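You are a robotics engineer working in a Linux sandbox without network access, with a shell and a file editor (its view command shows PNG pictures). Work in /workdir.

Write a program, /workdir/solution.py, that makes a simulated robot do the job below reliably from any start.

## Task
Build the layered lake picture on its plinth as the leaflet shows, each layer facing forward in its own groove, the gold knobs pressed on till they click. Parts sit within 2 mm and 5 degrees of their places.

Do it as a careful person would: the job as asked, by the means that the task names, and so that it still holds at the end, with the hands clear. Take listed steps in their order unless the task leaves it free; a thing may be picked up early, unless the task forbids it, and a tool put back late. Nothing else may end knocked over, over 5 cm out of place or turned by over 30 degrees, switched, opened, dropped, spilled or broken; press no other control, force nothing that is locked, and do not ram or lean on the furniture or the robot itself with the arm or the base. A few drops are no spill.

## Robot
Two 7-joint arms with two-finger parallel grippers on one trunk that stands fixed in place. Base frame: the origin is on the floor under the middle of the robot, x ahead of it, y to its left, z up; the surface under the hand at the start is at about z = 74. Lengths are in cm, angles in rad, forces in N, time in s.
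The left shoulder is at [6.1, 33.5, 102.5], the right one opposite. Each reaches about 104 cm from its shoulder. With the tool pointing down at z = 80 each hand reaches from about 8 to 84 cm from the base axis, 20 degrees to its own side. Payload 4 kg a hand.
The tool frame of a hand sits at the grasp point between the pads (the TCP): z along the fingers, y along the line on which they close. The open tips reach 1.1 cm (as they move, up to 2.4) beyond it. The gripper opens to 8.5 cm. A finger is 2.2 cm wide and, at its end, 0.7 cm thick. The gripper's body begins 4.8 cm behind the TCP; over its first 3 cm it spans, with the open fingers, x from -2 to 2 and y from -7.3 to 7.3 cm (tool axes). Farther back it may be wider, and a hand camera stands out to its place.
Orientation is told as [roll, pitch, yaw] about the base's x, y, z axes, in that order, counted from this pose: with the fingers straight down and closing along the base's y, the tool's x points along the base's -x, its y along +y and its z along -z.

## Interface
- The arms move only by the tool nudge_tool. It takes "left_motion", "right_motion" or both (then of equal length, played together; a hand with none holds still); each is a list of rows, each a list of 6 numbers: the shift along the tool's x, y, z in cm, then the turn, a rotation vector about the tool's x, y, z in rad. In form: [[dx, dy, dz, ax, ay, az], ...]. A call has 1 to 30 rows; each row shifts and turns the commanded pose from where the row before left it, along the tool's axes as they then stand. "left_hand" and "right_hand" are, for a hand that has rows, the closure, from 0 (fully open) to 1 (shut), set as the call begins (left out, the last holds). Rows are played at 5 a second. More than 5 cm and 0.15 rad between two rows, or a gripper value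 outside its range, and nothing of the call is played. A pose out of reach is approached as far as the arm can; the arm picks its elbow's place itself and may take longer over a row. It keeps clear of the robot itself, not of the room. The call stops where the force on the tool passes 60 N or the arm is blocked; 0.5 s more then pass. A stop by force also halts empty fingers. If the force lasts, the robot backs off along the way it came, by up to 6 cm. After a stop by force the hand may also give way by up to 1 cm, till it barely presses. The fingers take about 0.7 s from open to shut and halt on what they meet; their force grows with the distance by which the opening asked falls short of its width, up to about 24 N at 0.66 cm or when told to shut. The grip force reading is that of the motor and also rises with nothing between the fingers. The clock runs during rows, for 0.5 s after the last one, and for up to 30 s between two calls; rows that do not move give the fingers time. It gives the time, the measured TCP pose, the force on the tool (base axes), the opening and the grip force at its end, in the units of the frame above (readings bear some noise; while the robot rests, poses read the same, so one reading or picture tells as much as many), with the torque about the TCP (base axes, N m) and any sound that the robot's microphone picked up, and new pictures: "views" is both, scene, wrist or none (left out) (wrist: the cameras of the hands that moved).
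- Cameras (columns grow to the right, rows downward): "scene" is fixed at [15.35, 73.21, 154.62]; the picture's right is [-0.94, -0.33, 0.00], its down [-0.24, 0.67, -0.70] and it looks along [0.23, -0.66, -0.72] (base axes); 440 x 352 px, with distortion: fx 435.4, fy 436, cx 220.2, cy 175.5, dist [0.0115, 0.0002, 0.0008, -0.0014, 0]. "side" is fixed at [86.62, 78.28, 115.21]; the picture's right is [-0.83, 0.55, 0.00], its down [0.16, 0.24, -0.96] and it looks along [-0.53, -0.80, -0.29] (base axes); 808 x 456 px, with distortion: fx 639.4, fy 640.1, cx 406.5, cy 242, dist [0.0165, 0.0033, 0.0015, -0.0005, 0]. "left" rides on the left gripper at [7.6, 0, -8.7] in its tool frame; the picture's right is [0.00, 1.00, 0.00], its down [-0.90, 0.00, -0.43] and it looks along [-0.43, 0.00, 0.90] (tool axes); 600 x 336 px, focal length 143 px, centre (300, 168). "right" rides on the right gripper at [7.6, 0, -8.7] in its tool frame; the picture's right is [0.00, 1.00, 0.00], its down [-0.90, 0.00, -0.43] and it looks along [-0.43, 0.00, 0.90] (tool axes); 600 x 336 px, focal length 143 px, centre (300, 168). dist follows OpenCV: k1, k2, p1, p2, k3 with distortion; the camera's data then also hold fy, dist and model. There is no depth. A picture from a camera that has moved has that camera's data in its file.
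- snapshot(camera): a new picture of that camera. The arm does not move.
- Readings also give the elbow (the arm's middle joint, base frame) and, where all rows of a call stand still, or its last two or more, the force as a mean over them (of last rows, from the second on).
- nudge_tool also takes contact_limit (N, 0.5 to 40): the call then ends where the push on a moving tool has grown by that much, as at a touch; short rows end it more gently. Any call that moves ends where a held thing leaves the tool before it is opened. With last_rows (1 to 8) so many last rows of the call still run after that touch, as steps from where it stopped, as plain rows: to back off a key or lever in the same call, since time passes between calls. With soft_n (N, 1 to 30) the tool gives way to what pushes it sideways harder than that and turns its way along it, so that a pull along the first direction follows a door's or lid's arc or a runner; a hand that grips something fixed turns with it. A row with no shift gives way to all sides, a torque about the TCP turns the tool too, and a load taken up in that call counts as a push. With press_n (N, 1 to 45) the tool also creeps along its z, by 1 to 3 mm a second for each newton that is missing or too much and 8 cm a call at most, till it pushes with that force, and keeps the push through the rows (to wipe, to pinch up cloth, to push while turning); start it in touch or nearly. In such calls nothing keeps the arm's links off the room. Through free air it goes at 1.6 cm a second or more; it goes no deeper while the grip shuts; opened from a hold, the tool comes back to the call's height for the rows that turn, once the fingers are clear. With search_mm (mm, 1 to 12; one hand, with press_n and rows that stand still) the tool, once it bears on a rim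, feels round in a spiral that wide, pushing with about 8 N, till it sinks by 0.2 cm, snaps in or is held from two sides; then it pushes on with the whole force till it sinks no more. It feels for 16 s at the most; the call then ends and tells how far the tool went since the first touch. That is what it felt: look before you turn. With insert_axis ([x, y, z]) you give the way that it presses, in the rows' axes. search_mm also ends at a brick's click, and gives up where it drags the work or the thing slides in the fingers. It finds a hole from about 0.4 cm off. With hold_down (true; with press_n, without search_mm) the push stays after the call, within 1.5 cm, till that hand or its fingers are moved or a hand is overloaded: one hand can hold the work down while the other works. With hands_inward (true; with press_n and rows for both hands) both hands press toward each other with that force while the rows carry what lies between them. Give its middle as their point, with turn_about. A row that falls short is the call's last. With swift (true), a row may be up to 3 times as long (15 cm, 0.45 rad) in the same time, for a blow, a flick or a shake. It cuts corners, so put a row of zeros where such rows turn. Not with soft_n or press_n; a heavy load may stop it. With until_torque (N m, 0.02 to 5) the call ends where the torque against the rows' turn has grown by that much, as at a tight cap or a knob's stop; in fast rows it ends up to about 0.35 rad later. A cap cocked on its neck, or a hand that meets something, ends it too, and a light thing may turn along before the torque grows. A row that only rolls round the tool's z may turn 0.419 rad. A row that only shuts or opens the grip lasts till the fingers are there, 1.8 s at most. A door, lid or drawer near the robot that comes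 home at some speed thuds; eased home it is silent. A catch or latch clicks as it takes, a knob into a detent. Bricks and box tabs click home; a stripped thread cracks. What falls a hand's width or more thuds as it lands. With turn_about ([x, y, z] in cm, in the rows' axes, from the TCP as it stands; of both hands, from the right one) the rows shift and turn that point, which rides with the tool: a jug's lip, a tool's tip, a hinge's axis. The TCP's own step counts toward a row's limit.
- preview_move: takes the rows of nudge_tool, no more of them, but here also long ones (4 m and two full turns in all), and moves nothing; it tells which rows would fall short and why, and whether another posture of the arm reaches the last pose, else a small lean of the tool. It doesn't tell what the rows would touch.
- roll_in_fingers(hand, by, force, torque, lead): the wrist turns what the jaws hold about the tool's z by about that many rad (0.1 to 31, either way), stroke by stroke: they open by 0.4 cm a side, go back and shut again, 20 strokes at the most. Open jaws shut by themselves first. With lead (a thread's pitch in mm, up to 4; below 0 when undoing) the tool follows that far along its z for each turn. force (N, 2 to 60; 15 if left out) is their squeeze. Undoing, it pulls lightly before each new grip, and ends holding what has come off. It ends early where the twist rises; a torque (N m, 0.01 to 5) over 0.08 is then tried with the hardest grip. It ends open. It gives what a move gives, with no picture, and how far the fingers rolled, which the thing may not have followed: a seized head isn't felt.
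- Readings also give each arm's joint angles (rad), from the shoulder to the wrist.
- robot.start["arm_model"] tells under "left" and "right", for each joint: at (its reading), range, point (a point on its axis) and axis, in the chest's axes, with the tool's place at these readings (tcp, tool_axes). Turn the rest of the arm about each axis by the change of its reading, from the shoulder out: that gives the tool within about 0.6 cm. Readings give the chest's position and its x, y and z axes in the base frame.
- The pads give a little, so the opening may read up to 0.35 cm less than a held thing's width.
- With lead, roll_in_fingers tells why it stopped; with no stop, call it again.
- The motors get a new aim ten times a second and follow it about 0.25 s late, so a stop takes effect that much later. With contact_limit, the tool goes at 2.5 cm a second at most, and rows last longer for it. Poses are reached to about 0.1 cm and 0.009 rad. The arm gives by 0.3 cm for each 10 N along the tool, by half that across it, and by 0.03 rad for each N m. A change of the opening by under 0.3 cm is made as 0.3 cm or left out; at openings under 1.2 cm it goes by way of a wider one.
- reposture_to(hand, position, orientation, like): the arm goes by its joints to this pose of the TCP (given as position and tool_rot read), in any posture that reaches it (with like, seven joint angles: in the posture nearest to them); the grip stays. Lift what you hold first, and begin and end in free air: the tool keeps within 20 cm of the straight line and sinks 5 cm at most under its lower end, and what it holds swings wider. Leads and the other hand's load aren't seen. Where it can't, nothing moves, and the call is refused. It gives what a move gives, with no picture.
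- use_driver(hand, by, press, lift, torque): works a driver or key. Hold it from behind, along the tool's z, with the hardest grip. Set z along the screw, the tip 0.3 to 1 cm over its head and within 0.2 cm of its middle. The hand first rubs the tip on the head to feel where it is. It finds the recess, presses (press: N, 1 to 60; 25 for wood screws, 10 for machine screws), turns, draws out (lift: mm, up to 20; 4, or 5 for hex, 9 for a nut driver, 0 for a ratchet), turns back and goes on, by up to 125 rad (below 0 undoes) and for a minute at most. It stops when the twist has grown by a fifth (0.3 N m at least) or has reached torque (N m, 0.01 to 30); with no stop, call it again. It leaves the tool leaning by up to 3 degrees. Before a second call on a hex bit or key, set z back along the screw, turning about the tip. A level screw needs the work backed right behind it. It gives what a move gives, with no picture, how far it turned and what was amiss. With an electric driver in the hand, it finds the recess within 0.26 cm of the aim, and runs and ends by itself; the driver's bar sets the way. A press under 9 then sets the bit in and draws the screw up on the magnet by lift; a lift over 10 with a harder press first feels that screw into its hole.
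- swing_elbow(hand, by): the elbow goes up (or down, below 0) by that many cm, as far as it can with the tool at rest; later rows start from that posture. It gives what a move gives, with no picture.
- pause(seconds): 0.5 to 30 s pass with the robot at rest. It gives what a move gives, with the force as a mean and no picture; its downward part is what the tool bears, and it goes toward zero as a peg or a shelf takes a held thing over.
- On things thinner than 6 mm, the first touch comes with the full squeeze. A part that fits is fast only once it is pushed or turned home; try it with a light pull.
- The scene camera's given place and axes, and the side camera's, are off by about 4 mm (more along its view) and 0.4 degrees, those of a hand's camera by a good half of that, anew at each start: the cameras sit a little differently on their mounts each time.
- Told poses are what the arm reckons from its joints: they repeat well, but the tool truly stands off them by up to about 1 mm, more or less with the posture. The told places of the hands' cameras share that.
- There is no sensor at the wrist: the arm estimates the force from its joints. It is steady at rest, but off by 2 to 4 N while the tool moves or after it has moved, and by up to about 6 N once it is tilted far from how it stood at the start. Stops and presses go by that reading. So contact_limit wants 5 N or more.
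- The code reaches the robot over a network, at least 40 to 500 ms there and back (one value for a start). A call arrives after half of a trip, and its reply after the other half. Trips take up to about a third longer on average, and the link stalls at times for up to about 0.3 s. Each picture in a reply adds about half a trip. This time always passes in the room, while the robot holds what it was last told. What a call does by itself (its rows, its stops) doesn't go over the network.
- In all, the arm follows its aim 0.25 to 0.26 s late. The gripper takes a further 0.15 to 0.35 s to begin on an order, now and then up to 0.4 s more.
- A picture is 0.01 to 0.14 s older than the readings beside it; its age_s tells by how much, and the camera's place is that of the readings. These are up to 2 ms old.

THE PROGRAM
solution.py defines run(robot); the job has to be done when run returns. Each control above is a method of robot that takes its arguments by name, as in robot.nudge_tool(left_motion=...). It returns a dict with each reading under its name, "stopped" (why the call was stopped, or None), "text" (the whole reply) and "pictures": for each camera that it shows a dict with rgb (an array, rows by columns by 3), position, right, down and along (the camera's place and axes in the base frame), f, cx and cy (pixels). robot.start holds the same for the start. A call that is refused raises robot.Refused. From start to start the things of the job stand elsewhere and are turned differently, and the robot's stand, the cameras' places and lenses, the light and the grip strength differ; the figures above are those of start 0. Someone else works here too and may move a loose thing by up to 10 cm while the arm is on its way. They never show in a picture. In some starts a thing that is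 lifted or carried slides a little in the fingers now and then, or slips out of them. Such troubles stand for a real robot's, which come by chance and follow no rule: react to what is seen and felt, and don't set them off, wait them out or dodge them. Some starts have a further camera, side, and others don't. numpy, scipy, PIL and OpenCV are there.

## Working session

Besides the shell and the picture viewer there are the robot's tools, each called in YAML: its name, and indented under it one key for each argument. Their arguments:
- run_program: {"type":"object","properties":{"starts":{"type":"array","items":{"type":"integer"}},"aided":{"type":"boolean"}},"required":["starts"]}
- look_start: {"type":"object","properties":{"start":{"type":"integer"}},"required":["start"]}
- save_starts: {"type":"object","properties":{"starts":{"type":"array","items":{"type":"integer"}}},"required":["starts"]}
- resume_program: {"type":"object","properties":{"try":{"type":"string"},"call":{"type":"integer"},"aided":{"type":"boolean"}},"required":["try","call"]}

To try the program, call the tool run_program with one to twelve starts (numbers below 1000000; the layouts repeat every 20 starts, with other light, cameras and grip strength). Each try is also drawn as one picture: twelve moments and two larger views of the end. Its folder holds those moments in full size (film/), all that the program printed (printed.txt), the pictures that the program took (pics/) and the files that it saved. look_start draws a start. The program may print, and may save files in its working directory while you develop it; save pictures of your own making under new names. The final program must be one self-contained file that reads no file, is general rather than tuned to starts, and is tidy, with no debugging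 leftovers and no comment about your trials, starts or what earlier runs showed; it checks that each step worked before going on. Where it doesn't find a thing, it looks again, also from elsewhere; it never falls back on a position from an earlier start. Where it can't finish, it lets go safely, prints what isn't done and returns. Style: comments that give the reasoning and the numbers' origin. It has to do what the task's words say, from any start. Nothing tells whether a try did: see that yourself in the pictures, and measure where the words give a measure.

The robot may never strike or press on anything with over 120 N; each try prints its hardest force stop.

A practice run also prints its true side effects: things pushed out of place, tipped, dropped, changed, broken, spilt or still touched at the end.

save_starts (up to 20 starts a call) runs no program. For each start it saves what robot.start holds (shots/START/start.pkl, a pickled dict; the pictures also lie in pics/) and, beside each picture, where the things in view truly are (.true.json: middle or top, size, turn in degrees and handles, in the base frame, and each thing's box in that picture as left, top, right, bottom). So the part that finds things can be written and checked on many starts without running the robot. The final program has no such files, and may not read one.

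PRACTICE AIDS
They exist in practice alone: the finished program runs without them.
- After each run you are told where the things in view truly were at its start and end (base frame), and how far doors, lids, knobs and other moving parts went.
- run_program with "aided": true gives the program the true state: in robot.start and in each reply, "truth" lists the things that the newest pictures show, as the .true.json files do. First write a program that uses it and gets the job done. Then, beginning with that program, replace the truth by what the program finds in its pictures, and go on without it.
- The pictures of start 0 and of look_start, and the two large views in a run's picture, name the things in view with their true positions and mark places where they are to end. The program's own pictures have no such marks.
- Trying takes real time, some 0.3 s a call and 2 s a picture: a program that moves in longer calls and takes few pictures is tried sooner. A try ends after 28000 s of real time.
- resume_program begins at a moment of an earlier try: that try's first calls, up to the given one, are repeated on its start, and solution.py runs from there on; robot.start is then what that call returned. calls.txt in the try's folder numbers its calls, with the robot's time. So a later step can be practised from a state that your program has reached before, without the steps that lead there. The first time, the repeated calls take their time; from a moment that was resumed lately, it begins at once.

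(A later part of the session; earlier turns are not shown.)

run_program:
  starts: [548,549,550,551,552,553,554,555,556,557,558,559]

```text
start 548: the program ran to its end; ended at 628 s after 331 calls; force stops 0; side effects: none; picture: runs/052_start548/film.png
truly, at the start (base frame, cm): picture plinth middle [52.0, -2.4, 75.2], turned -83.0 degrees; grooved frame side middle [56.5, -21.3, 81.5], turned -90.0 degrees; grooved frame side middle [56.5, -28.3, 81.5], turned -90.0 degrees; window mount middle [39.2, 23.5, 79.6], turned -88.0 degrees; reeds layer middle [46.8, 23.8, 79.6], turned -88.0 degrees; boat layer middle [54.4, 24.0, 79.6], turned -88.0 degrees; lake layer middle [35.4, 23.4, 79.6], turned -88.0 degrees; pines layer middle [58.2, 24.1, 79.6], turned -88.0 degrees; mountain layer middle [43.0, 23.6, 79.6], turned -88.0 degrees; sky layer middle [50.6, 23.9, 79.6], turned -88.0 degrees; open top plate middle [49.0, -36.3, 75.9], turned 0.0 degrees; pegged paper rose middle [47.8, -25.7, 76.1], turned 95.0 degrees; pegged paper rose middle [34.1, -21.6, 75.3], turned -17.0 degrees; gold knob middle [38.0, -10.4, 75.0], turned 126.0 degrees; gold knob middle [36.0, -35.5, 75.8], turned 106.0 degrees; picture layer board middle [46.8, 23.8, 75.0], turned -88.0 degrees
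truly, at the end (base frame, cm): picture plinth middle [52.1, -2.4, 75.2], turned -83.0 degrees; grooved frame side middle [52.7, 4.4, 81.5], turned -83.0 degrees; grooved frame side middle [54.3, -8.9, 81.5], turned 97.0 degrees; window mount middle [39.2, 23.5, 79.6], turned -88.0 degrees; reeds layer middle [46.4, 23.8, 79.6], turned -88.0 degrees; boat layer middle [54.4, 24.0, 79.6], turned -88.0 degrees; lake layer middle [35.4, 23.4, 79.6], turned -88.0 degrees; pines layer middle [58.2, 24.1, 79.6], turned -88.0 degrees; mountain layer middle [43.0, 23.6, 79.6], turned -88.0 degrees; sky layer middle [48.6, 23.8, 80.0], turned -88.0 degrees; open top plate middle [49.0, -36.3, 75.9], turned 0.0 degrees; pegged paper rose middle [47.8, -25.7, 76.1], turned 95.0 degrees; pegged paper rose middle [34.1, -21.6, 75.3], turned -17.0 degrees; gold knob middle [38.0, -10.4, 75.0], turned 126.0 degrees; gold knob middle [36.0, -35.5, 75.8], turned 106.0 degrees; cardboard base middle [46.1, -48.2, 74.5], turned 88.0 degrees
Trying again: the part slipped out of the left hand.
Trying again: the fingers closed to 1.08 cm, not 0.30.
Trying again: the sky layer can't be gripped as it lies.
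Trying again: the sky layer can't be gripped as it lies.
Trying again: the sky layer can't be gripped as it lies.
Trying again: the sky layer can't be gripped as it lies.
Trying again: the sky layer can't be gripped as it lies.
Trying again: the sky layer can't be gripped as it lies.
Trying again: the sky layer can't be gripped as it lies.
Trying again: the sky layer can't be gripped as it lies.
Trying again: the sky layer can't be gripped as it lies.
Trying again: the sky layer can't be gripped as it lies.
Gave up on the sky layer: the sky layer can't be gripped as it lies.
Not done: the sky layer, the mountain layer, the pines layer, the lake layer, the boat layer, the reeds layer, the window mount, the top plate, the left knob, the right knob, the green rose, the pink rose.

start 549: the program ran to its end; ended at 700 s after 395 calls; force stops 0; side effects: none; picture: runs/052_start549/film.png
truly, at the start (base frame, cm): picture plinth middle [36.1, -9.3, 75.2], turned 95.0 degrees; grooved frame side middle [51.5, -26.3, 81.5], turned -90.0 degrees; grooved frame side middle [51.5, -33.3, 81.5], turned -90.0 degrees; window mount middle [37.3, 17.3, 79.6], turned -97.0 degrees; reeds layer middle [44.9, 16.3, 79.6], turned -97.0 degrees; boat layer middle [52.4, 15.4, 79.6], turned -97.0 degrees; lake layer middle [33.5, 17.7, 79.6], turned -97.0 degrees; pines layer middle [56.2, 14.9, 79.6], turned -97.0 degrees; mountain layer middle [41.1, 16.8, 79.6], turned -97.0 degrees; sky layer middle [48.6, 15.9, 79.6], turned -97.0 degrees; open top plate middle [44.0, -41.3, 75.9], turned 0.0 degrees; pegged paper rose middle [29.7, -36.4, 75.3], turned 45.0 degrees; pegged paper rose middle [31.0, -24.0, 76.1], turned -117.0 degrees; gold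 knob middle [37.5, -21.5, 75.8], turned 27.0 degrees; gold knob middle [44.5, -30.4, 75.8], turned 97.0 degrees; picture layer board middle [44.9, 16.3, 75.0], turned -97.0 degrees
truly, at the end (base frame, cm): picture plinth middle [36.1, -9.3, 75.2], turned 95.0 degrees; grooved frame side middle [34.2, -2.8, 81.5], turned -85.0 degrees; grooved frame side middle [35.3, -16.1, 81.5], turned 95.0 degrees; window mount middle [37.1, -9.2, 81.2], turned 95.0 degrees; reeds layer middle [36.3, -9.3, 81.2], turned 95.0 degrees; boat layer middle [35.5, -9.4, 81.2], turned 95.0 degrees; lake layer middle [34.7, -9.4, 81.2], turned 95.0 degrees; pines layer middle [33.9, -9.5, 81.2], turned 95.0 degrees; mountain layer middle [33.2, -9.5, 81.2], turned 95.0 degrees; sky layer middle [32.3, -9.6, 81.2], turned 95.0 degrees; open top plate middle [34.7, -9.4, 86.5], turned 95.0 degrees; pegged paper rose middle [40.0, -13.0, 76.4], turned 107.0 degrees; pegged paper rose middle [39.3, -5.0, 76.4], turned -62.0 degrees; gold knob middle [35.3, -16.4, 87.9], turned 87.0 degrees; gold knob middle [34.1, -2.5, 87.9], turned 137.0 degrees; cardboard base middle [41.1, -53.6, 74.5], turned 90.0 degrees
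The lake picture is built.

start 550: the program ran to its end; ended at 782 s after 429 calls; force stops 0; side effects: none; picture: runs/052_start550/film.png
truly, at the start (base frame, cm): picture plinth middle [35.7, -5.6, 75.2], turned 179.0 degrees; grooved frame side middle [46.5, -21.2, 81.5], turned -90.0 degrees; grooved frame side middle [46.5, -28.2, 81.5], turned -90.0 degrees; window mount middle [30.4, 19.9, 79.6], turned -92.0 degrees; reeds layer middle [38.0, 19.6, 79.6], turned -92.0 degrees; boat layer middle [45.6, 19.3, 79.6], turned -92.0 degrees; lake layer middle [26.6, 20.1, 79.6], turned -92.0 degrees; pines layer middle [49.4, 19.1, 79.6], turned -92.0 degrees; mountain layer middle [34.2, 19.8, 79.6], turned -92.0 degrees; sky layer middle [41.8, 19.5, 79.6], turned -92.0 degrees; open top plate middle [39.0, -36.3, 75.9], turned 0.0 degrees; pegged paper rose middle [36.7, -18.5, 75.6], turned -39.0 degrees; pegged paper rose middle [29.5, -22.9, 76.1], turned -134.0 degrees; gold knob middle [26.9, -31.1, 75.8], turned -34.0 degrees; gold knob middle [40.5, -16.1, 75.8], turned 152.0 degrees; lake picture leaflet middle [69.6, -5.3, 87.3], turned -95.0 degrees
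truly, at the end (base frame, cm): picture plinth middle [35.6, -5.6, 75.2], turned 179.0 degrees; grooved frame side middle [28.9, -6.8, 81.5], turned -1.0 degrees; grooved frame side middle [42.3, -7.1, 81.5], turned 179.0 degrees; window mount middle [35.6, -4.5, 81.2], turned 179.0 degrees; reeds layer middle [35.6, -5.3, 81.2], turned 179.0 degrees; boat layer middle [35.6, -6.2, 81.2], turned 179.0 degrees; lake layer middle [35.6, -6.9, 81.2], turned 179.0 degrees; pines layer middle [35.6, -7.7, 81.2], turned 179.0 degrees; mountain layer middle [35.5, -8.5, 81.2], turned 179.0 degrees; sky layer middle [35.5, -9.3, 81.2], turned 179.0 degrees; open top plate middle [35.5, -7.0, 86.5], turned -1.0 degrees; pegged paper rose middle [39.6, -2.0, 76.4], turned 164.0 degrees; pegged paper rose middle [31.6, -1.9, 76.4], turned 25.0 degrees; gold knob middle [28.6, -6.8, 87.9], turned 19.0 degrees; gold knob middle [42.5, -7.1, 87.9], turned -174.0 degrees; cardboard base middle [36.2, -49.2, 74.5], turned 92.0 degrees
Trying again: out of the right hand's reach.
The lake picture is built.

start 551: the program ran to its end; ended at 696 s after 373 calls; force stops 0; side effects: none; picture: runs/052_start551/film.png
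truly, at the start (base frame, cm): picture plinth middle [37.0, -11.4, 75.2], turned 6.0 degrees; grooved frame side middle [46.7, -32.0, 81.5], turned -92.0 degrees; grooved frame side middle [46.5, -39.0, 81.5], turned -92.0 degrees; window mount middle [30.3, 12.7, 79.6], turned -99.0 degrees; reeds layer middle [37.9, 11.6, 79.6], turned -99.0 degrees; boat layer middle [45.4, 10.4, 79.6], turned -99.0 degrees; lake layer middle [26.6, 13.3, 79.6], turned -99.0 degrees; pines layer middle [49.1, 9.8, 79.6], turned -99.0 degrees; mountain layer middle [34.1, 12.1, 79.6], turned -99.0 degrees; sky layer middle [41.6, 11.0, 79.6], turned -99.0 degrees; open top plate middle [38.7, -46.8, 75.9], turned -2.0 degrees; pegged paper rose middle [33.3, -39.9, 76.1], turned 63.0 degrees; pegged paper rose middle [26.9, -43.5, 76.1], turned -1.0 degrees; gold knob middle [39.9, -24.2, 75.0], turned -47.0 degrees; gold knob middle [26.1, -32.2, 75.8], turned 148.0 degrees; picture layer board middle [37.9, 11.6, 75.0], turned -99.0 degrees
truly, at the end (base frame, cm): picture plinth middle [37.2, -11.6, 75.2], turned 2.0 degrees; grooved frame side middle [43.9, -10.0, 81.5], turned -178.0 degrees; grooved frame side middle [30.5, -10.4, 81.5], turned 2.0 degrees; window mount middle [37.3, -12.6, 81.2], turned 1.0 degrees; reeds layer middle [37.3, -11.8, 81.2], turned 1.0 degrees; boat layer middle [37.2, -10.9, 81.2], turned 1.0 degrees; lake layer middle [37.2, -10.2, 81.2], turned 1.0 degrees; pines layer middle [37.2, -9.4, 81.2], turned 1.0 degrees; mountain layer middle [37.2, -8.6, 81.2], turned 1.0 degrees; sky layer middle [37.1, -7.8, 81.2], turned 1.0 degrees; open top plate middle [37.2, -10.2, 86.5], turned 2.0 degrees; pegged paper rose middle [33.3, -15.3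, 76.4], turned 80.0 degrees; pegged paper rose middle [41.3, -15.0, 76.4], turned 17.0 degrees; gold knob middle [30.2, -10.4, 87.9], turned -28.0 degrees; gold knob middle [44.1, -10.0, 87.9], turned 167.0 degrees; cardboard base middle [39.0, -58.9, 74.5], turned 90.0 degrees
The lake picture is built.

start 552: the program ran to its end; ended at 625 s after 370 calls; force stops 0; side effects: none; picture: runs/052_start552/film.png
truly, at the start (base frame, cm): picture plinth middle [45.9, 1.4, 75.2], turned 180.0 degrees; grooved frame side middle [51.5, -16.3, 81.5], turned -90.0 degrees; grooved frame side middle [51.5, -23.3, 81.5], turned -90.0 degrees; window mount middle [37.5, 27.1, 79.6], turned -81.0 degrees; reeds layer middle [45.0, 28.2, 79.6], turned -81.0 degrees; boat layer middle [52.5, 29.3, 79.6], turned -81.0 degrees; lake layer middle [33.7, 26.5, 79.6], turned -81.0 degrees; pines layer middle [56.3, 29.9, 79.6], turned -81.0 degrees; mountain layer middle [41.2, 27.6, 79.6], turned -81.0 degrees; sky layer middle [48.8, 28.8, 79.6], turned -81.0 degrees; open top plate middle [44.0, -31.3, 75.9], turned 0.0 degrees; pegged paper rose middle [29.3, -21.7, 75.3], turned -107.0 degrees; pegged paper rose middle [32.2, -28.1, 76.1], turned 135.0 degrees; gold knob middle [33.9, -21.3, 75.8], turned -101.0 degrees; gold knob middle [48.5, -8.6, 75.0], turned -104.0 degrees; picture layer board middle [45.0, 28.2, 75.0], turned -81.0 degrees
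truly, at the end (base frame, cm): picture plinth middle [45.9, 1.4, 75.2], turned 179.0 degrees; grooved frame side middle [52.6, -0.1, 81.5], turned 179.0 degrees; grooved frame side middle [39.2, 0.1, 81.5], turned -1.0 degrees; window mount middle [46.0, 2.4, 81.2], turned 179.0 degrees; reeds layer middle [46.0, 1.6, 81.2], turned 179.0 degrees; boat layer middle [46.0, 0.8, 81.2], turned 179.0 degrees; lake layer middle [45.9, 0.0, 81.2], turned 179.0 degrees; pines layer middle [45.9, -0.8, 81.2], turned 179.0 degrees; mountain layer middle [45.9, -1.6, 81.2], turned 179.0 degrees; sky layer middle [45.9, -2.4, 81.2], turned 179.0 degrees; open top plate middle [45.9, -0.1, 86.5], turned -1.0 degrees; pegged paper rose middle [50.0, 4.9, 76.4], turned -129.0 degrees; pegged paper rose middle [41.9, 5.0, 76.4], turned 114.0 degrees; gold knob middle [39.0, 0.1, 87.9], turned -82.0 degrees; gold knob middle [52.9, -0.1, 87.9], turned -88.0 degrees; cardboard base middle [43.4, -43.9, 74.5], turned 91.0 degrees
The lake picture is built.

start 553: the program ran to its end; ended at 748 s after 431 calls; force stops 0; side effects: none; picture: runs/052_start553/film.png
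truly, at the start (base frame, cm): picture plinth middle [43.8, 8.6, 75.2], turned -26.0 degrees; grooved frame side middle [46.9, -10.5, 81.5], turned -86.0 degrees; grooved frame side middle [47.3, -17.5, 81.5], turned -86.0 degrees; window mount middle [31.4, 33.5, 79.6], turned -90.0 degrees; reeds layer middle [39.0, 33.5, 79.6], turned -90.0 degrees; boat layer middle [46.6, 33.5, 79.6], turned -90.0 degrees; lake layer middle [27.6, 33.5, 79.6], turned -90.0 degrees; pines layer middle [50.4, 33.5, 79.6], turned -90.0 degrees; mountain layer middle [35.2, 33.5, 79.6], turned -90.0 degrees; sky layer middle [42.8, 33.5, 79.6], turned -90.0 degrees; open top plate middle [40.4, -26.0, 75.9], turned 4.0 degrees; pegged paper rose middle [24.6, -17.7, 74.8], turned -106.0 degrees; pegged paper rose middle [41.0, -19.3, 76.1], turned -12.0 degrees; gold knob middle [31.6, -16.5, 75.8], turned 115.0 degrees; gold knob middle [22.9, -6.1, 74.9], turned 84.0 degrees; picture layer board middle [39.0, 33.5, 75.0], turned -90.0 degrees
truly, at the end (base frame, cm): picture plinth middle [43.7, 8.6, 75.2], turned -23.0 degrees; grooved frame side middle [38.1, 12.5, 81.5], turned -23.0 degrees; grooved frame side middle [50.5, 7.3, 81.5], turned 157.0 degrees; window mount middle [43.3, 7.7, 81.2], turned -23.0 degrees; reeds layer middle [43.7, 8.5, 81.2], turned -23.0 degrees; boat layer middle [44.0, 9.2, 81.2], turned -23.0 degrees; lake layer middle [44.2, 9.9, 81.2], turned -23.0 degrees; pines layer middle [44.6, 10.7, 81.2], turned -23.0 degrees; mountain layer middle [44.9, 11.4, 81.2], turned -23.0 degrees; sky layer middle [45.2, 12.1, 81.2], turned -23.0 degrees; open top plate middle [44.3, 9.9, 86.5], turned -23.0 degrees; pegged paper rose middle [38.6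, 6.9, 76.4], turned 110.0 degrees; pegged paper rose middle [46.0, 3.8, 76.4], turned -41.0 degrees; gold knob middle [37.9, 12.6, 87.9], turned 144.0 degrees; gold knob middle [50.7, 7.2, 87.9], turned -92.0 degrees; cardboard base middle [38.0, -39.4, 74.5], turned 95.0 degrees
The lake picture is built.

start 554: the program ran to its end; ended at 664 s after 382 calls; force stops 0; side effects: none; picture: runs/052_start554/film.png
truly, at the start (base frame, cm): picture plinth middle [50.0, 1.8, 75.2], turned 177.0 degrees; grooved frame side middle [61.5, -16.2, 81.5], turned -90.0 degrees; grooved frame side middle [61.5, -23.2, 81.5], turned -90.0 degrees; window mount middle [46.4, 27.3, 79.6], turned -82.0 degrees; reeds layer middle [53.9, 28.3, 79.6], turned -82.0 degrees; boat layer middle [61.4, 29.3, 79.6], turned -82.0 degrees; lake layer middle [42.6, 26.8, 79.6], turned -82.0 degrees; pines layer middle [65.2, 29.8, 79.6], turned -82.0 degrees; mountain layer middle [50.1, 27.8, 79.6], turned -82.0 degrees; sky layer middle [57.7, 28.8, 79.6], turned -82.0 degrees; open top plate middle [54.0, -31.3, 75.9], turned 0.0 degrees; pegged paper rose middle [52.9, -10.3, 75.3], turned 143.0 degrees; pegged paper rose middle [41.3, -27.0, 76.1], turned 56.0 degrees; gold knob middle [41.8, -10.0, 75.0], turned -159.0 degrees; gold knob middle [54.9, -21.0, 75.8], turned 40.0 degrees; picture frame board middle [54.0, -23.5, 75.2], turned -90.0 degrees
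truly, at the end (base frame, cm): picture plinth middle [49.9, 1.6, 75.2], turned 178.0 degrees; grooved frame side middle [43.2, 0.5, 81.5], turned -2.0 degrees; grooved frame side middle [56.6, 0.0, 81.5], turned 178.0 degrees; window mount middle [50.1, 2.6, 81.2], turned 178.0 degrees; reeds layer middle [50.0, 1.8, 81.2], turned 178.0 degrees; boat layer middle [50.0, 1.0, 81.2], turned 178.0 degrees; lake layer middle [49.9, 0.2, 81.2], turned 178.0 degrees; pines layer middle [49.9, -0.6, 81.2], turned 178.0 degrees; mountain layer middle [49.9, -1.3, 81.2], turned 178.0 degrees; sky layer middle [49.8, -2.2, 81.2], turned 178.0 degrees; open top plate middle [49.9, 0.2, 86.5], turned -2.0 degrees; pegged paper rose middle [54.1, 5.0, 76.4], turned -78.0 degrees; pegged paper rose middle [46.1, 5.4, 76.4], turned 51.0 degrees; gold knob middle [56.8, 0.0, 87.9], turned -125.0 degrees; gold knob middle [42.9, 0.5, 87.9], turned 74.0 degrees; cardboard base middle [51.4, -44.4, 74.5], turned 95.0 degrees
The lake picture is built.

start 555: the program ran to its end; ended at 848 s after 413 calls; force stops 0; side effects: none; picture: runs/052_start555/film.png
truly, at the start (base frame, cm): picture plinth middle [38.6, 9.6, 75.2], turned 9.0 degrees; grooved frame side middle [46.5, -11.3, 81.5], turned -90.0 degrees; grooved frame side middle [46.5, -18.3, 81.5], turned -90.0 degrees; window mount middle [30.8, 32.2, 79.6], turned -94.0 degrees; reeds layer middle [38.4, 31.7, 79.6], turned -94.0 degrees; boat layer middle [46.0, 31.1, 79.6], turned -94.0 degrees; lake layer middle [27.0, 32.5, 79.6], turned -94.0 degrees; pines layer middle [49.8, 30.9, 79.6], turned -94.0 degrees; mountain layer middle [34.6, 32.0, 79.6], turned -94.0 degrees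; sky layer middle [42.2, 31.4, 79.6], turned -94.0 degrees; open top plate middle [39.0, -26.3, 75.9], turned 0.0 degrees; pegged paper rose middle [38.9, -4.8, 74.8], turned -22.0 degrees; pegged paper rose middle [47.1, -1.3, 75.3], turned -146.0 degrees; gold knob middle [22.6, -10.1, 74.9], turned 88.0 degrees; gold knob middle [28.5, -8.1, 75.8], turned -158.0 degrees; picture layer board middle [38.4, 31.7, 75.0], turned -94.0 degrees
truly, at the end (base frame, cm): picture plinth middle [38.7, 9.5, 75.2], turned 9.0 degrees; grooved frame side middle [45.0, 12.0, 81.5], turned -171.0 degrees; grooved frame side middle [31.8, 9.8, 81.5], turned 9.0 degrees; window mount middle [38.9, 8.5, 81.2], turned 10.0 degrees; reeds layer middle [38.7, 9.3, 81.2], turned 9.0 degrees; boat layer middle [38.6, 10.0, 81.2], turned 10.0 degrees; lake layer middle [38.5, 10.9, 81.2], turned 10.0 degrees; pines layer middle [38.3, 11.7, 81.2], turned 9.0 degrees; mountain layer middle [38.2, 12.4, 81.2], turned 9.0 degrees; sky layer middle [38.1, 13.2, 81.2], turned 9.0 degrees; open top plate middle [38.4, 10.9, 86.5], turned 10.0 degrees; pegged paper rose middle [35.2, 5.3, 76.4], turned -35.0 degrees; pegged paper rose middle [43.2, 6.6, 76.4], turned -123.0 degrees; gold knob middle [45.3, 12.0, 87.9], turned 70.0 degrees; gold knob middle [31.6, 9.7, 87.9], turned -146.0 degrees; cardboard base middle [39.3, -39.4, 74.5], turned 92.0 degrees
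The lake picture is built.

start 556: the program ran to its end; ended at 871 s after 483 calls; force stops 0; side effects: none; picture: runs/052_start556/film.png
truly, at the start (base frame, cm): picture plinth middle [43.0, -7.5, 75.2], turned -90.0 degrees; grooved frame side middle [49.5, -25.8, 81.5], turned -88.0 degrees; grooved frame side middle [49.7, -32.8, 81.5], turned -88.0 degrees; window mount middle [35.3, 16.4, 79.6], turned -86.0 degrees; reeds layer middle [42.8, 16.9, 79.6], turned -86.0 degrees; boat layer middle [50.4, 17.5, 79.6], turned -86.0 degrees; lake layer middle [31.5, 16.1, 79.6], turned -86.0 degrees; pines layer middle [54.2, 17.8, 79.6], turned -86.0 degrees; mountain layer middle [39.0, 16.7, 79.6], turned -86.0 degrees; sky layer middle [46.6, 17.2, 79.6], turned -86.0 degrees; open top plate middle [42.5, -41.1, 75.9], turned 2.0 degrees; pegged paper rose middle [33.1, -15.2, 75.3], turned 94.0 degrees; pegged paper rose middle [41.5, -34.2, 76.1], turned 115.0 degrees; gold knob middle [30.1, -36.8, 75.8], turned -86.0 degrees; gold knob middle [47.0, -19.1, 74.9], turned -6.0 degrees; picture layer board middle [42.8, 16.9, 75.0], turned -86.0 degrees
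truly, at the end (base frame, cm): picture plinth middle [43.0, -7.5, 75.2], turned -90.0 degrees; grooved frame side middle [44.5, -0.8, 81.5], turned -90.0 degrees; grooved frame side middle [44.5, -14.2, 81.5], turned 90.0 degrees; window mount middle [42.1, -7.5, 81.2], turned -90.0 degrees; reeds layer middle [42.9, -7.5, 81.2], turned -90.0 degrees; boat layer middle [43.7, -7.5, 81.2], turned -90.0 degrees; lake layer middle [44.4, -7.5, 81.2], turned -90.0 degrees; pines layer middle [45.3, -7.5, 81.2], turned -90.0 degrees; mountain layer middle [46.1, -7.5, 81.2], turned -90.0 degrees; sky layer middle [46.9, -7.5, 81.2], turned -90.0 degrees; open top plate middle [44.4, -7.5, 86.5], turned 90.0 degrees; pegged paper rose middle [39.5, -3.5, 76.4], turned 148.0 degrees; pegged paper rose middle [39.4, -11.4, 76.4], turned -168.0 degrees; gold knob middle [44.5, -0.5, 87.9], turned -33.0 degrees; gold knob middle [44.4, -14.4, 87.9], turned -106.0 degrees; cardboard base middle [44.0, -53.9, 74.5], turned 90.0 degrees
Trying again: out of the right hand's reach.
Trying again: no loose gold knob is to be seen.
The lake picture is built.

start 557: the program ran to its end; ended at 918 s after 502 calls; force stops 0; side effects: none; picture: runs/052_start557/film.png
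truly, at the start (base frame, cm): picture plinth middle [42.6, 6.0, 75.2], turned -75.0 degrees; grooved frame side middle [45.1, -11.9, 81.5], turned -92.0 degrees; grooved frame side middle [44.8, -18.9, 81.5], turned -92.0 degrees; window mount middle [29.7, 32.8, 79.6], turned -95.0 degrees; reeds layer middle [37.2, 32.1, 79.6], turned -95.0 degrees; boat layer middle [44.8, 31.4, 79.6], turned -95.0 degrees; lake layer middle [25.9, 33.1, 79.6], turned -95.0 degrees; pines layer middle [48.6, 31.1, 79.6], turned -95.0 degrees; mountain layer middle [33.5, 32.4, 79.6], turned -95.0 degrees; sky layer middle [41.0, 31.7, 79.6], turned -95.0 degrees; open top plate middle [37.0, -26.6, 75.9], turned -2.0 degrees; pegged paper rose middle [31.2, -1.4, 75.3], turned 29.0 degrees; pegged paper rose middle [41.0, -7.9, 76.1], turned -83.0 degrees; gold knob middle [26.6, -20.9, 75.8], turned 178.0 degrees; gold knob middle [24.9, -9.7, 75.8], turned -20.0 degrees; picture frame board middle [37.3, -18.8, 75.2], turned -92.0 degrees
truly, at the end (base frame, cm): picture plinth middle [42.6, 5.7, 75.2], turned -75.0 degrees; grooved frame side middle [42.2, 12.5, 81.5], turned -75.0 degrees; grooved frame side middle [45.8, -0.4, 81.5], turned 105.0 degrees; window mount middle [41.7, 5.5, 81.2], turned -75.0 degrees; reeds layer middle [42.5, 5.7, 81.2], turned -75.0 degrees; boat layer middle [43.2, 5.9, 81.2], turned -75.0 degrees; lake layer middle [44.0, 6.1, 81.2], turned -75.0 degrees; pines layer middle [44.7, 6.3, 81.2], turned -75.0 degrees; mountain layer middle [45.5, 6.6, 81.2], turned -75.0 degrees; sky layer middle [46.3, 6.8, 81.2], turned -75.0 degrees; open top plate middle [44.0, 6.0, 86.5], turned 105.0 degrees; pegged paper rose middle [38.0,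 8.6, 76.4], turned 45.0 degrees; pegged paper rose middle [40.2, 0.8, 76.4], turned 168.0 degrees; gold knob middle [45.8, -0.6, 87.9], turned -146.0 degrees; gold knob middle [42.1, 12.8, 87.9], turned -22.0 degrees; cardboard base middle [40.2, -38.8, 74.5], turned 89.0 degrees
Trying again: the part slipped out of the left hand.
Trying again: the sky layer isn't where it was.
Trying again: the sky layer isn't where it was.
The lake picture is built.

start 558: the program ran to its end; ended at 770 s after 488 calls; force stops 0; side effects: none; picture: runs/052_start558/film.png
truly, at the start (base frame, cm): picture plinth middle [48.6, -1.0, 75.2], turned 13.0 degrees; grooved frame side middle [56.5, -21.3, 81.5], turned -90.0 degrees; grooved frame side middle [56.5, -28.3, 81.5], turned -90.0 degrees; window mount middle [41.9, 21.4, 79.6], turned -86.0 degrees; reeds layer middle [49.5, 21.9, 79.6], turned -86.0 degrees; boat layer middle [57.0, 22.4, 79.6], turned -86.0 degrees; lake layer middle [38.1, 21.1, 79.6], turned -86.0 degrees; pines layer middle [60.8, 22.6, 79.6], turned -86.0 degrees; mountain layer middle [45.7, 21.6, 79.6], turned -86.0 degrees; sky layer middle [53.2, 22.1, 79.6], turned -86.0 degrees; open top plate middle [49.0, -36.3, 75.9], turned 0.0 degrees; pegged paper rose middle [47.2, -12.1, 75.3], turned -15.0 degrees; pegged paper rose middle [35.8, -35.2, 76.1], turned 10.0 degrees; gold knob middle [34.1, -26.8, 75.0], turned -112.0 degrees; gold knob middle [48.4, -27.7, 75.8], turned 93.0 degrees; picture layer board middle [49.5, 21.9, 75.0], turned -86.0 degrees
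truly, at the end (base frame, cm): picture plinth middle [48.6, -1.0, 75.2], turned 13.0 degrees; grooved frame side middle [54.8, 1.8, 81.5], turned -167.0 degrees; grooved frame side middle [41.8, -1.2, 81.5], turned 13.0 degrees; window mount middle [48.9, -2.0, 81.2], turned 13.0 degrees; reeds layer middle [48.7, -1.2, 81.2], turned 13.0 degrees; boat layer middle [48.5, -0.4, 81.2], turned 13.0 degrees; lake layer middle [48.4, 0.4, 81.2], turned 13.0 degrees; pines layer middle [48.2, 1.1, 81.2], turned 13.0 degrees; mountain layer middle [48.0, 1.9, 81.2], turned 13.0 degrees; sky layer middle [47.8, 2.7, 81.2], turned 13.0 degrees; open top plate middle [48.3, 0.3, 86.5], turned 13.0 degrees; pegged paper rose middle [45.5, -5.5, 76.4], turned -123.0 degrees; pegged paper rose middle [53.3, -3.6, 76.4], turned 40.0 degrees; gold knob middle [41.5, -1.3, 87.9], turned -81.0 degrees; gold knob middle [55.1, 1.9, 87.9], turned 126.0 degrees; cardboard base middle [48.8, -48.3, 74.5], turned 92.0 degrees
The lake picture is built.

start 559: the program ran to its end; ended at 745 s after 395 calls; force stops 0; side effects: none; picture: runs/052_start559/film.png
truly, at the start (base frame, cm): picture plinth middle [37.3, -6.9, 75.2], turned 3.0 degrees; grooved frame side middle [51.5, -26.2, 81.5], turned -90.0 degrees; grooved frame side middle [51.5, -33.2, 81.5], turned -90.0 degrees; window mount middle [35.0, 16.3, 79.6], turned -80.0 degrees; reeds layer middle [42.5, 17.6, 79.6], turned -80.0 degrees; boat layer middle [50.0, 18.9, 79.6], turned -80.0 degrees; lake layer middle [31.3, 15.6, 79.6], turned -80.0 degrees; pines layer middle [53.7, 19.5, 79.6], turned -80.0 degrees; mountain layer middle [38.7, 16.9, 79.6], turned -80.0 degrees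; sky layer middle [46.2, 18.2, 79.6], turned -80.0 degrees; open top plate middle [44.0, -41.3, 75.9], turned 0.0 degrees; pegged paper rose middle [51.8, -16.9, 75.3], turned -73.0 degrees; pegged paper rose middle [29.8, -18.1, 75.3], turned -117.0 degrees; gold knob middle [32.0, -38.7, 75.8], turned 88.0 degrees; gold knob middle [37.6, -35.2, 75.8], turned -36.0 degrees; lake picture leaflet middle [74.6, -11.4, 87.3], turned -97.0 degrees
truly, at the end (base frame, cm): picture plinth middle [37.5, -7.5, 75.2], turned -4.0 degrees; grooved frame side middle [30.9, -5.6, 81.5], turned -4.0 degrees; grooved frame side middle [44.3, -6.5, 81.5], turned 176.0 degrees; window mount middle [37.5, -8.5, 81.2], turned -4.0 degrees; reeds layer middle [37.5, -7.7, 81.2], turned -4.0 degrees; boat layer middle [37.6, -6.8, 81.2], turned -4.0 degrees; lake layer middle [37.6, -6.1, 81.2], turned -4.0 degrees; pines layer middle [37.7, -5.3, 81.2], turned -4.0 degrees; mountain layer middle [37.7, -4.5, 81.2], turned -4.0 degrees; sky layer middle [37.8, -3.7, 81.2], turned -4.0 degrees; open top plate middle [37.6, -6.1, 86.5], turned -4.0 degrees; pegged paper rose middle [33.3, -10.7, 76.4], turned -100.0 degrees; pegged paper rose middle [41.2, -11.3, 76.4], turned -119.0 degrees; gold knob middle [44.5, -6.5, 87.9], turned 137.0 degrees; gold knob middle [30.7, -5.6, 87.9], turned 14.0 degrees; cardboard base middle [47.9, -54.0, 74.5], turned 87.0 degrees
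Trying again: no loose green rose is to be seen.
The lake picture is built.
```

```bash
cd /workdir; cmp solution.py runs/052_start559/solution.py && echo "solution.py is the file that ran"; grep -n "open(\|note(\|pickle\|np.load\|truth\|traceback" solution.py; python3 dev/lint.py solution.py; cat dev/meas.py; head -2 dev/end040.txt; cat > /tmp/m52.py <<'E'
import numpy as np
# start: plinth; two sides; seven layers (front to back); plate; two roses; two knobs, each as x y z turn
D={
549:"36.1 -9.3 75.2 95;34.2 -2.8 81.5 -85;35.3 -16.1 81.5 95;37.1 -9.2 81.2 95;36.3 -9.3 81.2 95;35.5 -9.4 81.2 95;34.7 -9.4 81.2 95;33.9 -9.5 81.2 95;33.2 -9.5 81.2 95;32.3 -9.6 81.2 95;34.7 -9.4 86.5 95;40.0 -13.0 76.4 0;39.3 -5.0 76.4 0;35.3 -16.4 87.9 0;34.1 -2.5 87.9 0",
550:"35.6 -5.6 75.2 179;28.9 -6.8 81.5 -1;42.3 -7.1 81.5 179;35.6 -4.5 81.2 179;35.6 -5.3 81.2 179;35.6 -6.2 81.2 179;35.6 -6.9 81.2 179;35.6 -7.7 81.2 179;35.5 -8.5 81.2 179;35.5 -9.3 81.2 179;35.5 -7.0 86.5 -1;39.6 -2.0 76.4 0;31.6 -1.9 76.4 0;28.6 -6.8 87.9 0;42.5 -7.1 87.9 0",
551:"37.2 -11.6 75.2 2;43.9 -10.0 81.5 -178;30.5 -10.4 81.5 2;37.3 -12.6 81.2 1;37.3 -11.8 81.2 1;37.2 -10.9 81.2 1;37.2 -10.2 81.2 1;37.2 -9.4 81.2 1;37.2 -8.6 81.2 1;37.1 -7.8 81.2 1;37.2 -10.2 86.5 2;33.3 -15.3 76.4 0;41.3 -15.0 76.4 0;30.2 -10.4 87.9 0;44.1 -10.0 87.9 0",
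552:"45.9 1.4 75.2 179;52.6 -0.1 81.5 179;39.2 0.1 81.5 -1;46.0 2.4 81.2 179;46.0 1.6 81.2 179;46.0 0.8 81.2 179;45.9 0.0 81.2 179;45.9 -0.8 81.2 179;45.9 -1.6 81.2 179;45.9 -2.4 81.2 179;45.9 -0.1 86.5 -1;50.0 4.9 76.4 0;41.9 5.0 76.4 0;39.0 0.1 87.9 0;52.9 -0.1 87.9 0",
553:"43.7 8.6 75.2 -23;38.1 12.5 81.5 -23;50.5 7.3 81.5 157;43.3 7.7 81.2 -23;43.7 8.5 81.2 -23;44.0 9.2 81.2 -23;44.2 9.9 81.2 -23;44.6 10.7 81.2 -23;44.9 11.4 81.2 -23;45.2 12.1 81.2 -23;44.3 9.9 86.5 -23;38.6 6.9 76.4 0;46.0 3.8 76.4 0;37.9 12.6 87.9 0;50.7 7.2 87.9 0",
554:"49.9 1.6 75.2 178;43.2 0.5 81.5 -2;56.6 0.0 81.5 178;50.1 2.6 81.2 178;50.0 1.8 81.2 178;50.0 1.0 81.2 178;49.9 0.2 81.2 178;49.9 -0.6 81.2 178;49.9 -1.3 81.2 178;49.8 -2.2 81.2 178;49.9 0.2 86.5 -2;54.1 5.0 76.4 0;46.1 5.4 76.4 0;56.8 0.0 87.9 0;42.9 0.5 87.9 0",
555:"38.7 9.5 75.2 9;45.0 12.0 81.5 -171;31.8 9.8 81.5 9;38.9 8.5 81.2 10;38.7 9.3 81.2 9;38.6 10.0 81.2 10;38.5 10.9 81.2 10;38.3 11.7 81.2 9;38.2 12.4 81.2 9;38.1 13.2 81.2 9;38.4 10.9 86.5 10;35.2 5.3 76.4 0;43.2 6.6 76.4 0;45.3 12.0 87.9 0;31.6 9.7 87.9 0",
556:"43.0 -7.5 75.2 -90;44.5 -0.8 81.5 -90;44.5 -14.2 81.5 90;42.1 -7.5 81.2 -90;42.9 -7.5 81.2 -90;43.7 -7.5 81.2 -90;44.4 -7.5 81.2 -90;45.3 -7.5 81.2 -90;46.1 -7.5 81.2 -90;46.9 -7.5 81.2 -90;44.4 -7.5 86.5 90;39.5 -3.5 76.4 0;39.4 -11.4 76.4 0;44.5 -0.5 87.9 0;44.4 -14.4 87.9 0",
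557:"42.6 5.7 75.2 -75;42.2 12.5 81.5 -75;45.8 -0.4 81.5 105;41.7 5.5 81.2 -75;42.5 5.7 81.2 -75;43.2 5.9 81.2 -75;44.0 6.1 81.2 -75;44.7 6.3 81.2 -75;45.5 6.6 81.2 -75;46.3 6.8 81.2 -75;44.0 6.0 86.5 105;38.0 8.6 76.4 0;40.2 0.8 76.4 0;45.8 -0.6 87.9 0;42.1 12.8 87.9 0",
558:"48.6 -1.0 75.2 13;54.8 1.8 81.5 -167;41.8 -1.2 81.5 13;48.9 -2.0 81.2 13;48.7 -1.2 81.2 13;48.5 -0.4 81.2 13;48.4 0.4 81.2 13;48.2 1.1 81.2 13;48.0 1.9 81.2 13;47.8 2.7 81.2 13;48.3 0.3 86.5 13;45.5 -5.5 76.4 0;53.3 -3.6 76.4 0;41.5 -1.3 87.9 0;55.1 1.9 87.9 0",
559:"37.5 -7.5 75.2 -4;30.9 -5.6 81.5 -4;44.3 -6.5 81.5 176;37.5 -8.5 81.2 -4;37.5 -7.7 81.2 -4;37.6 -6.8 81.2 -4;37.6 -6.1 81.2 -4;37.7 -5.3 81.2 -4;37.7 -4.5 81.2 -4;37.8 -3.7 81.2 -4;37.6 -6.1 86.5 -4;33.3 -10.7 76.4 0;41.2 -11.3 76.4 0;44.5 -6.5 87.9 0;30.7 -5.6 87.9 0"}
for s,t in D.items():
    A=np.array([r.split() for r in t.split(';')],float); a=np.radians(A[0,3]); R=np.array([[np.cos(a),-np.sin(a)],[np.sin(a),np.cos(a)]])
    L=(A[1:,:2]-A[0,:2])@R; sg=np.sign(L[:,0])
    W=np.array([[sg[0]*6.7,1.4],[sg[1]*6.7,1.4]]+[[0,1.4+0.8*(k-3)] for k in range(7)]+[[0,1.4],[-4,-3.6],[4,-3.6],[sg[12]*6.95,1.4],[sg[13]*6.95,1.4]])
    turn=np.abs((A[3:10,3]-A[0,3]+180)%360-180).max()
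    print(s,'worst offset %.1f mm'%(10*np.linalg.norm(L-W,axis=1).max()),'worst layer turn %.0f deg'%turn)
E
python3 /tmp/m52.py
```

```text
solution.py is the file that ran
never used: ['run']
unused in cue {'view'}
import numpy as np,sys
# per start: plinth(x y yaw) | 2 sides (x y yaw) | 7 layers front to back (x y yaw) | plate (x y yaw) | 2 roses (x y) | 2 knobs (x y)
names=['side']*2+['mount','reeds','boat','lake','pines','mountain','sky','plate']+['rose']*2+['knob']*2
for line in open(sys.argv[1]):
    s,rest=line.split(':'); g=[np.array(p.split(),float) for p in rest.split(';')]
    c,a=g[0][:2],np.radians(g[0][2]); R=np.array([[np.cos(a),np.sin(a)],[-np.sin(a),np.cos(a)]])
    worst=[];ang=0
    for k,(n,p) in enumerate(zip(names,g[1:])):
        q=R@(p[:2]-c); sg=np.sign(q[0])
        goal={'side':(sg*6.69,1.4),'plate':(0,1.4),'rose':(sg*4,-3.6),'knob':(sg*6.95,1.4)}.get(n) or (0,1.4+0.8*(k-5))
        worst.append((round(float(np.linalg.norm(q-goal))*10,1),n))
        if len(p)>2:
            d=p[2]-g[0][2]-(180 if n=='side' and sg>0 else 0); m=180 if n=='plate' else 360
            ang=max(ang,abs((d+m/2)%m-m/2))
    print(s,len(worst),'parts; worst mm',sorted(worst)[::-1][:3],'worst deg',ang)
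480:31.7 3.7 86;30.7 10.5 -94;29.8 -2.9 87;32.6 3.7 86;31.8 3.8 86;31.0 3.8 86;30.3 3.9 86;29.5 3.9 86;28.7 4.0 86;27.9 4.0 86;30.2 3.8 86;35.0 -0.5;35.5 7.5;29.8 -3.1;30.7 10.8
481:55.5 2.3 73;56.1 9.1 -107;52.2 -3.7 73;56.4 2.0 73;55.6 2.2 73;54.9 2.5 73;54.1 2.7 73;53.4 2.9 73;52.6 3.2 73;51.8 3.4 73;54.2 2.7 73;57.7 -2.6;60.1 5.1;52.1 -4.0;56.2 9.3
549 worst offset 1.1 mm worst layer turn 0 deg
550 worst offset 1.1 mm worst layer turn 0 deg
551 worst offset 1.0 mm worst layer turn 1 deg
552 worst offset 1.1 mm worst layer turn 0 deg
553 worst offset 1.1 mm worst layer turn 0 deg
554 worst offset 1.7 mm worst layer turn 0 deg
555 worst offset 1.2 mm worst layer turn 1 deg
556 worst offset 1.1 mm worst layer turn 0 deg
557 worst offset 1.2 mm worst layer turn 0 deg
558 worst offset 1.2 mm worst layer turn 0 deg
559 worst offset 1.2 mm worst layer turn 0 deg
```

View /workdir/runs/052_start548/film.png

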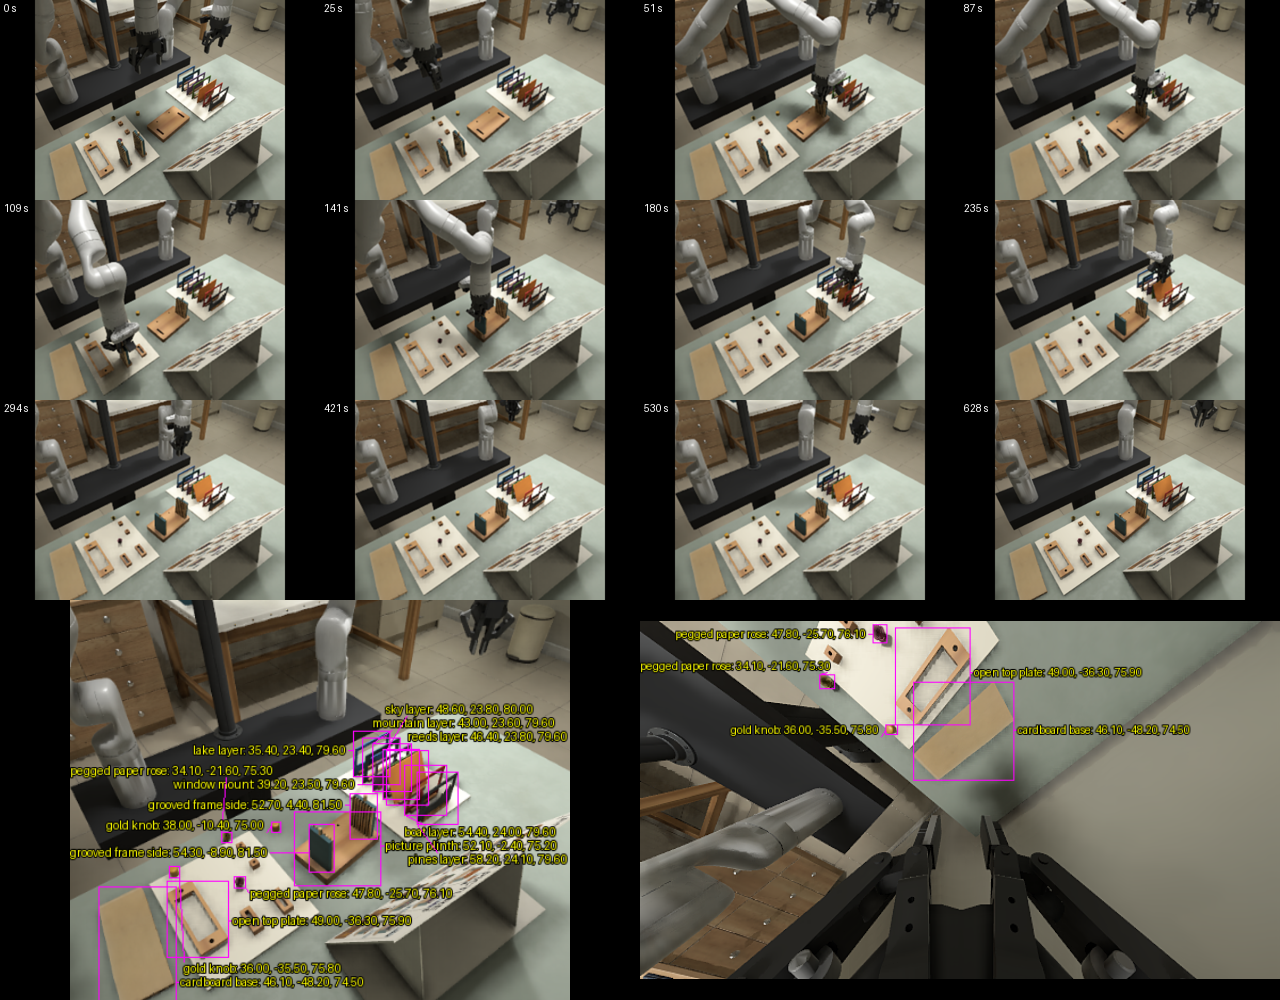

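View /workdir/runs/052_start557/film.png

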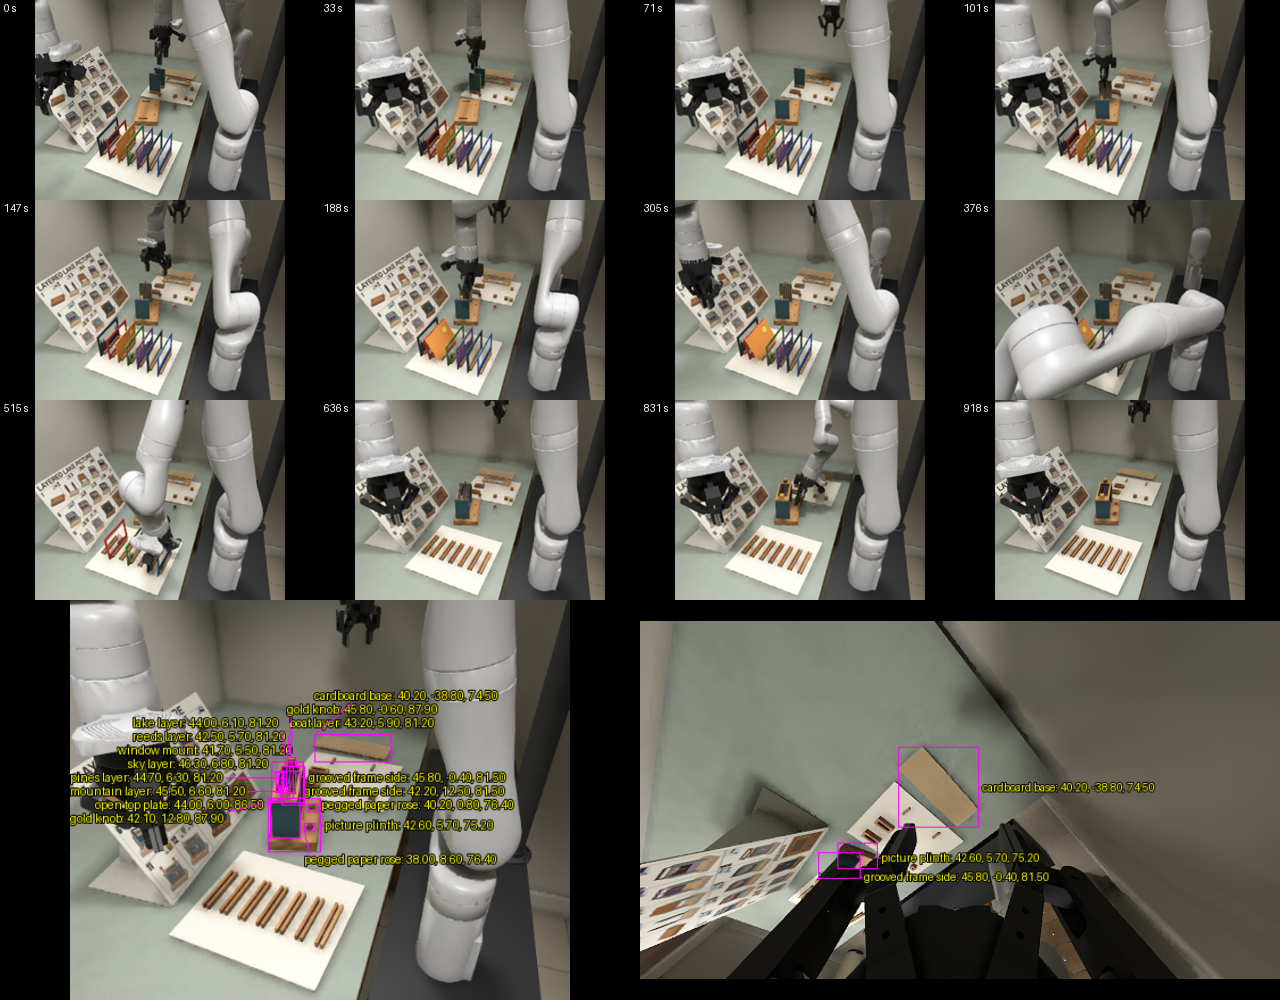

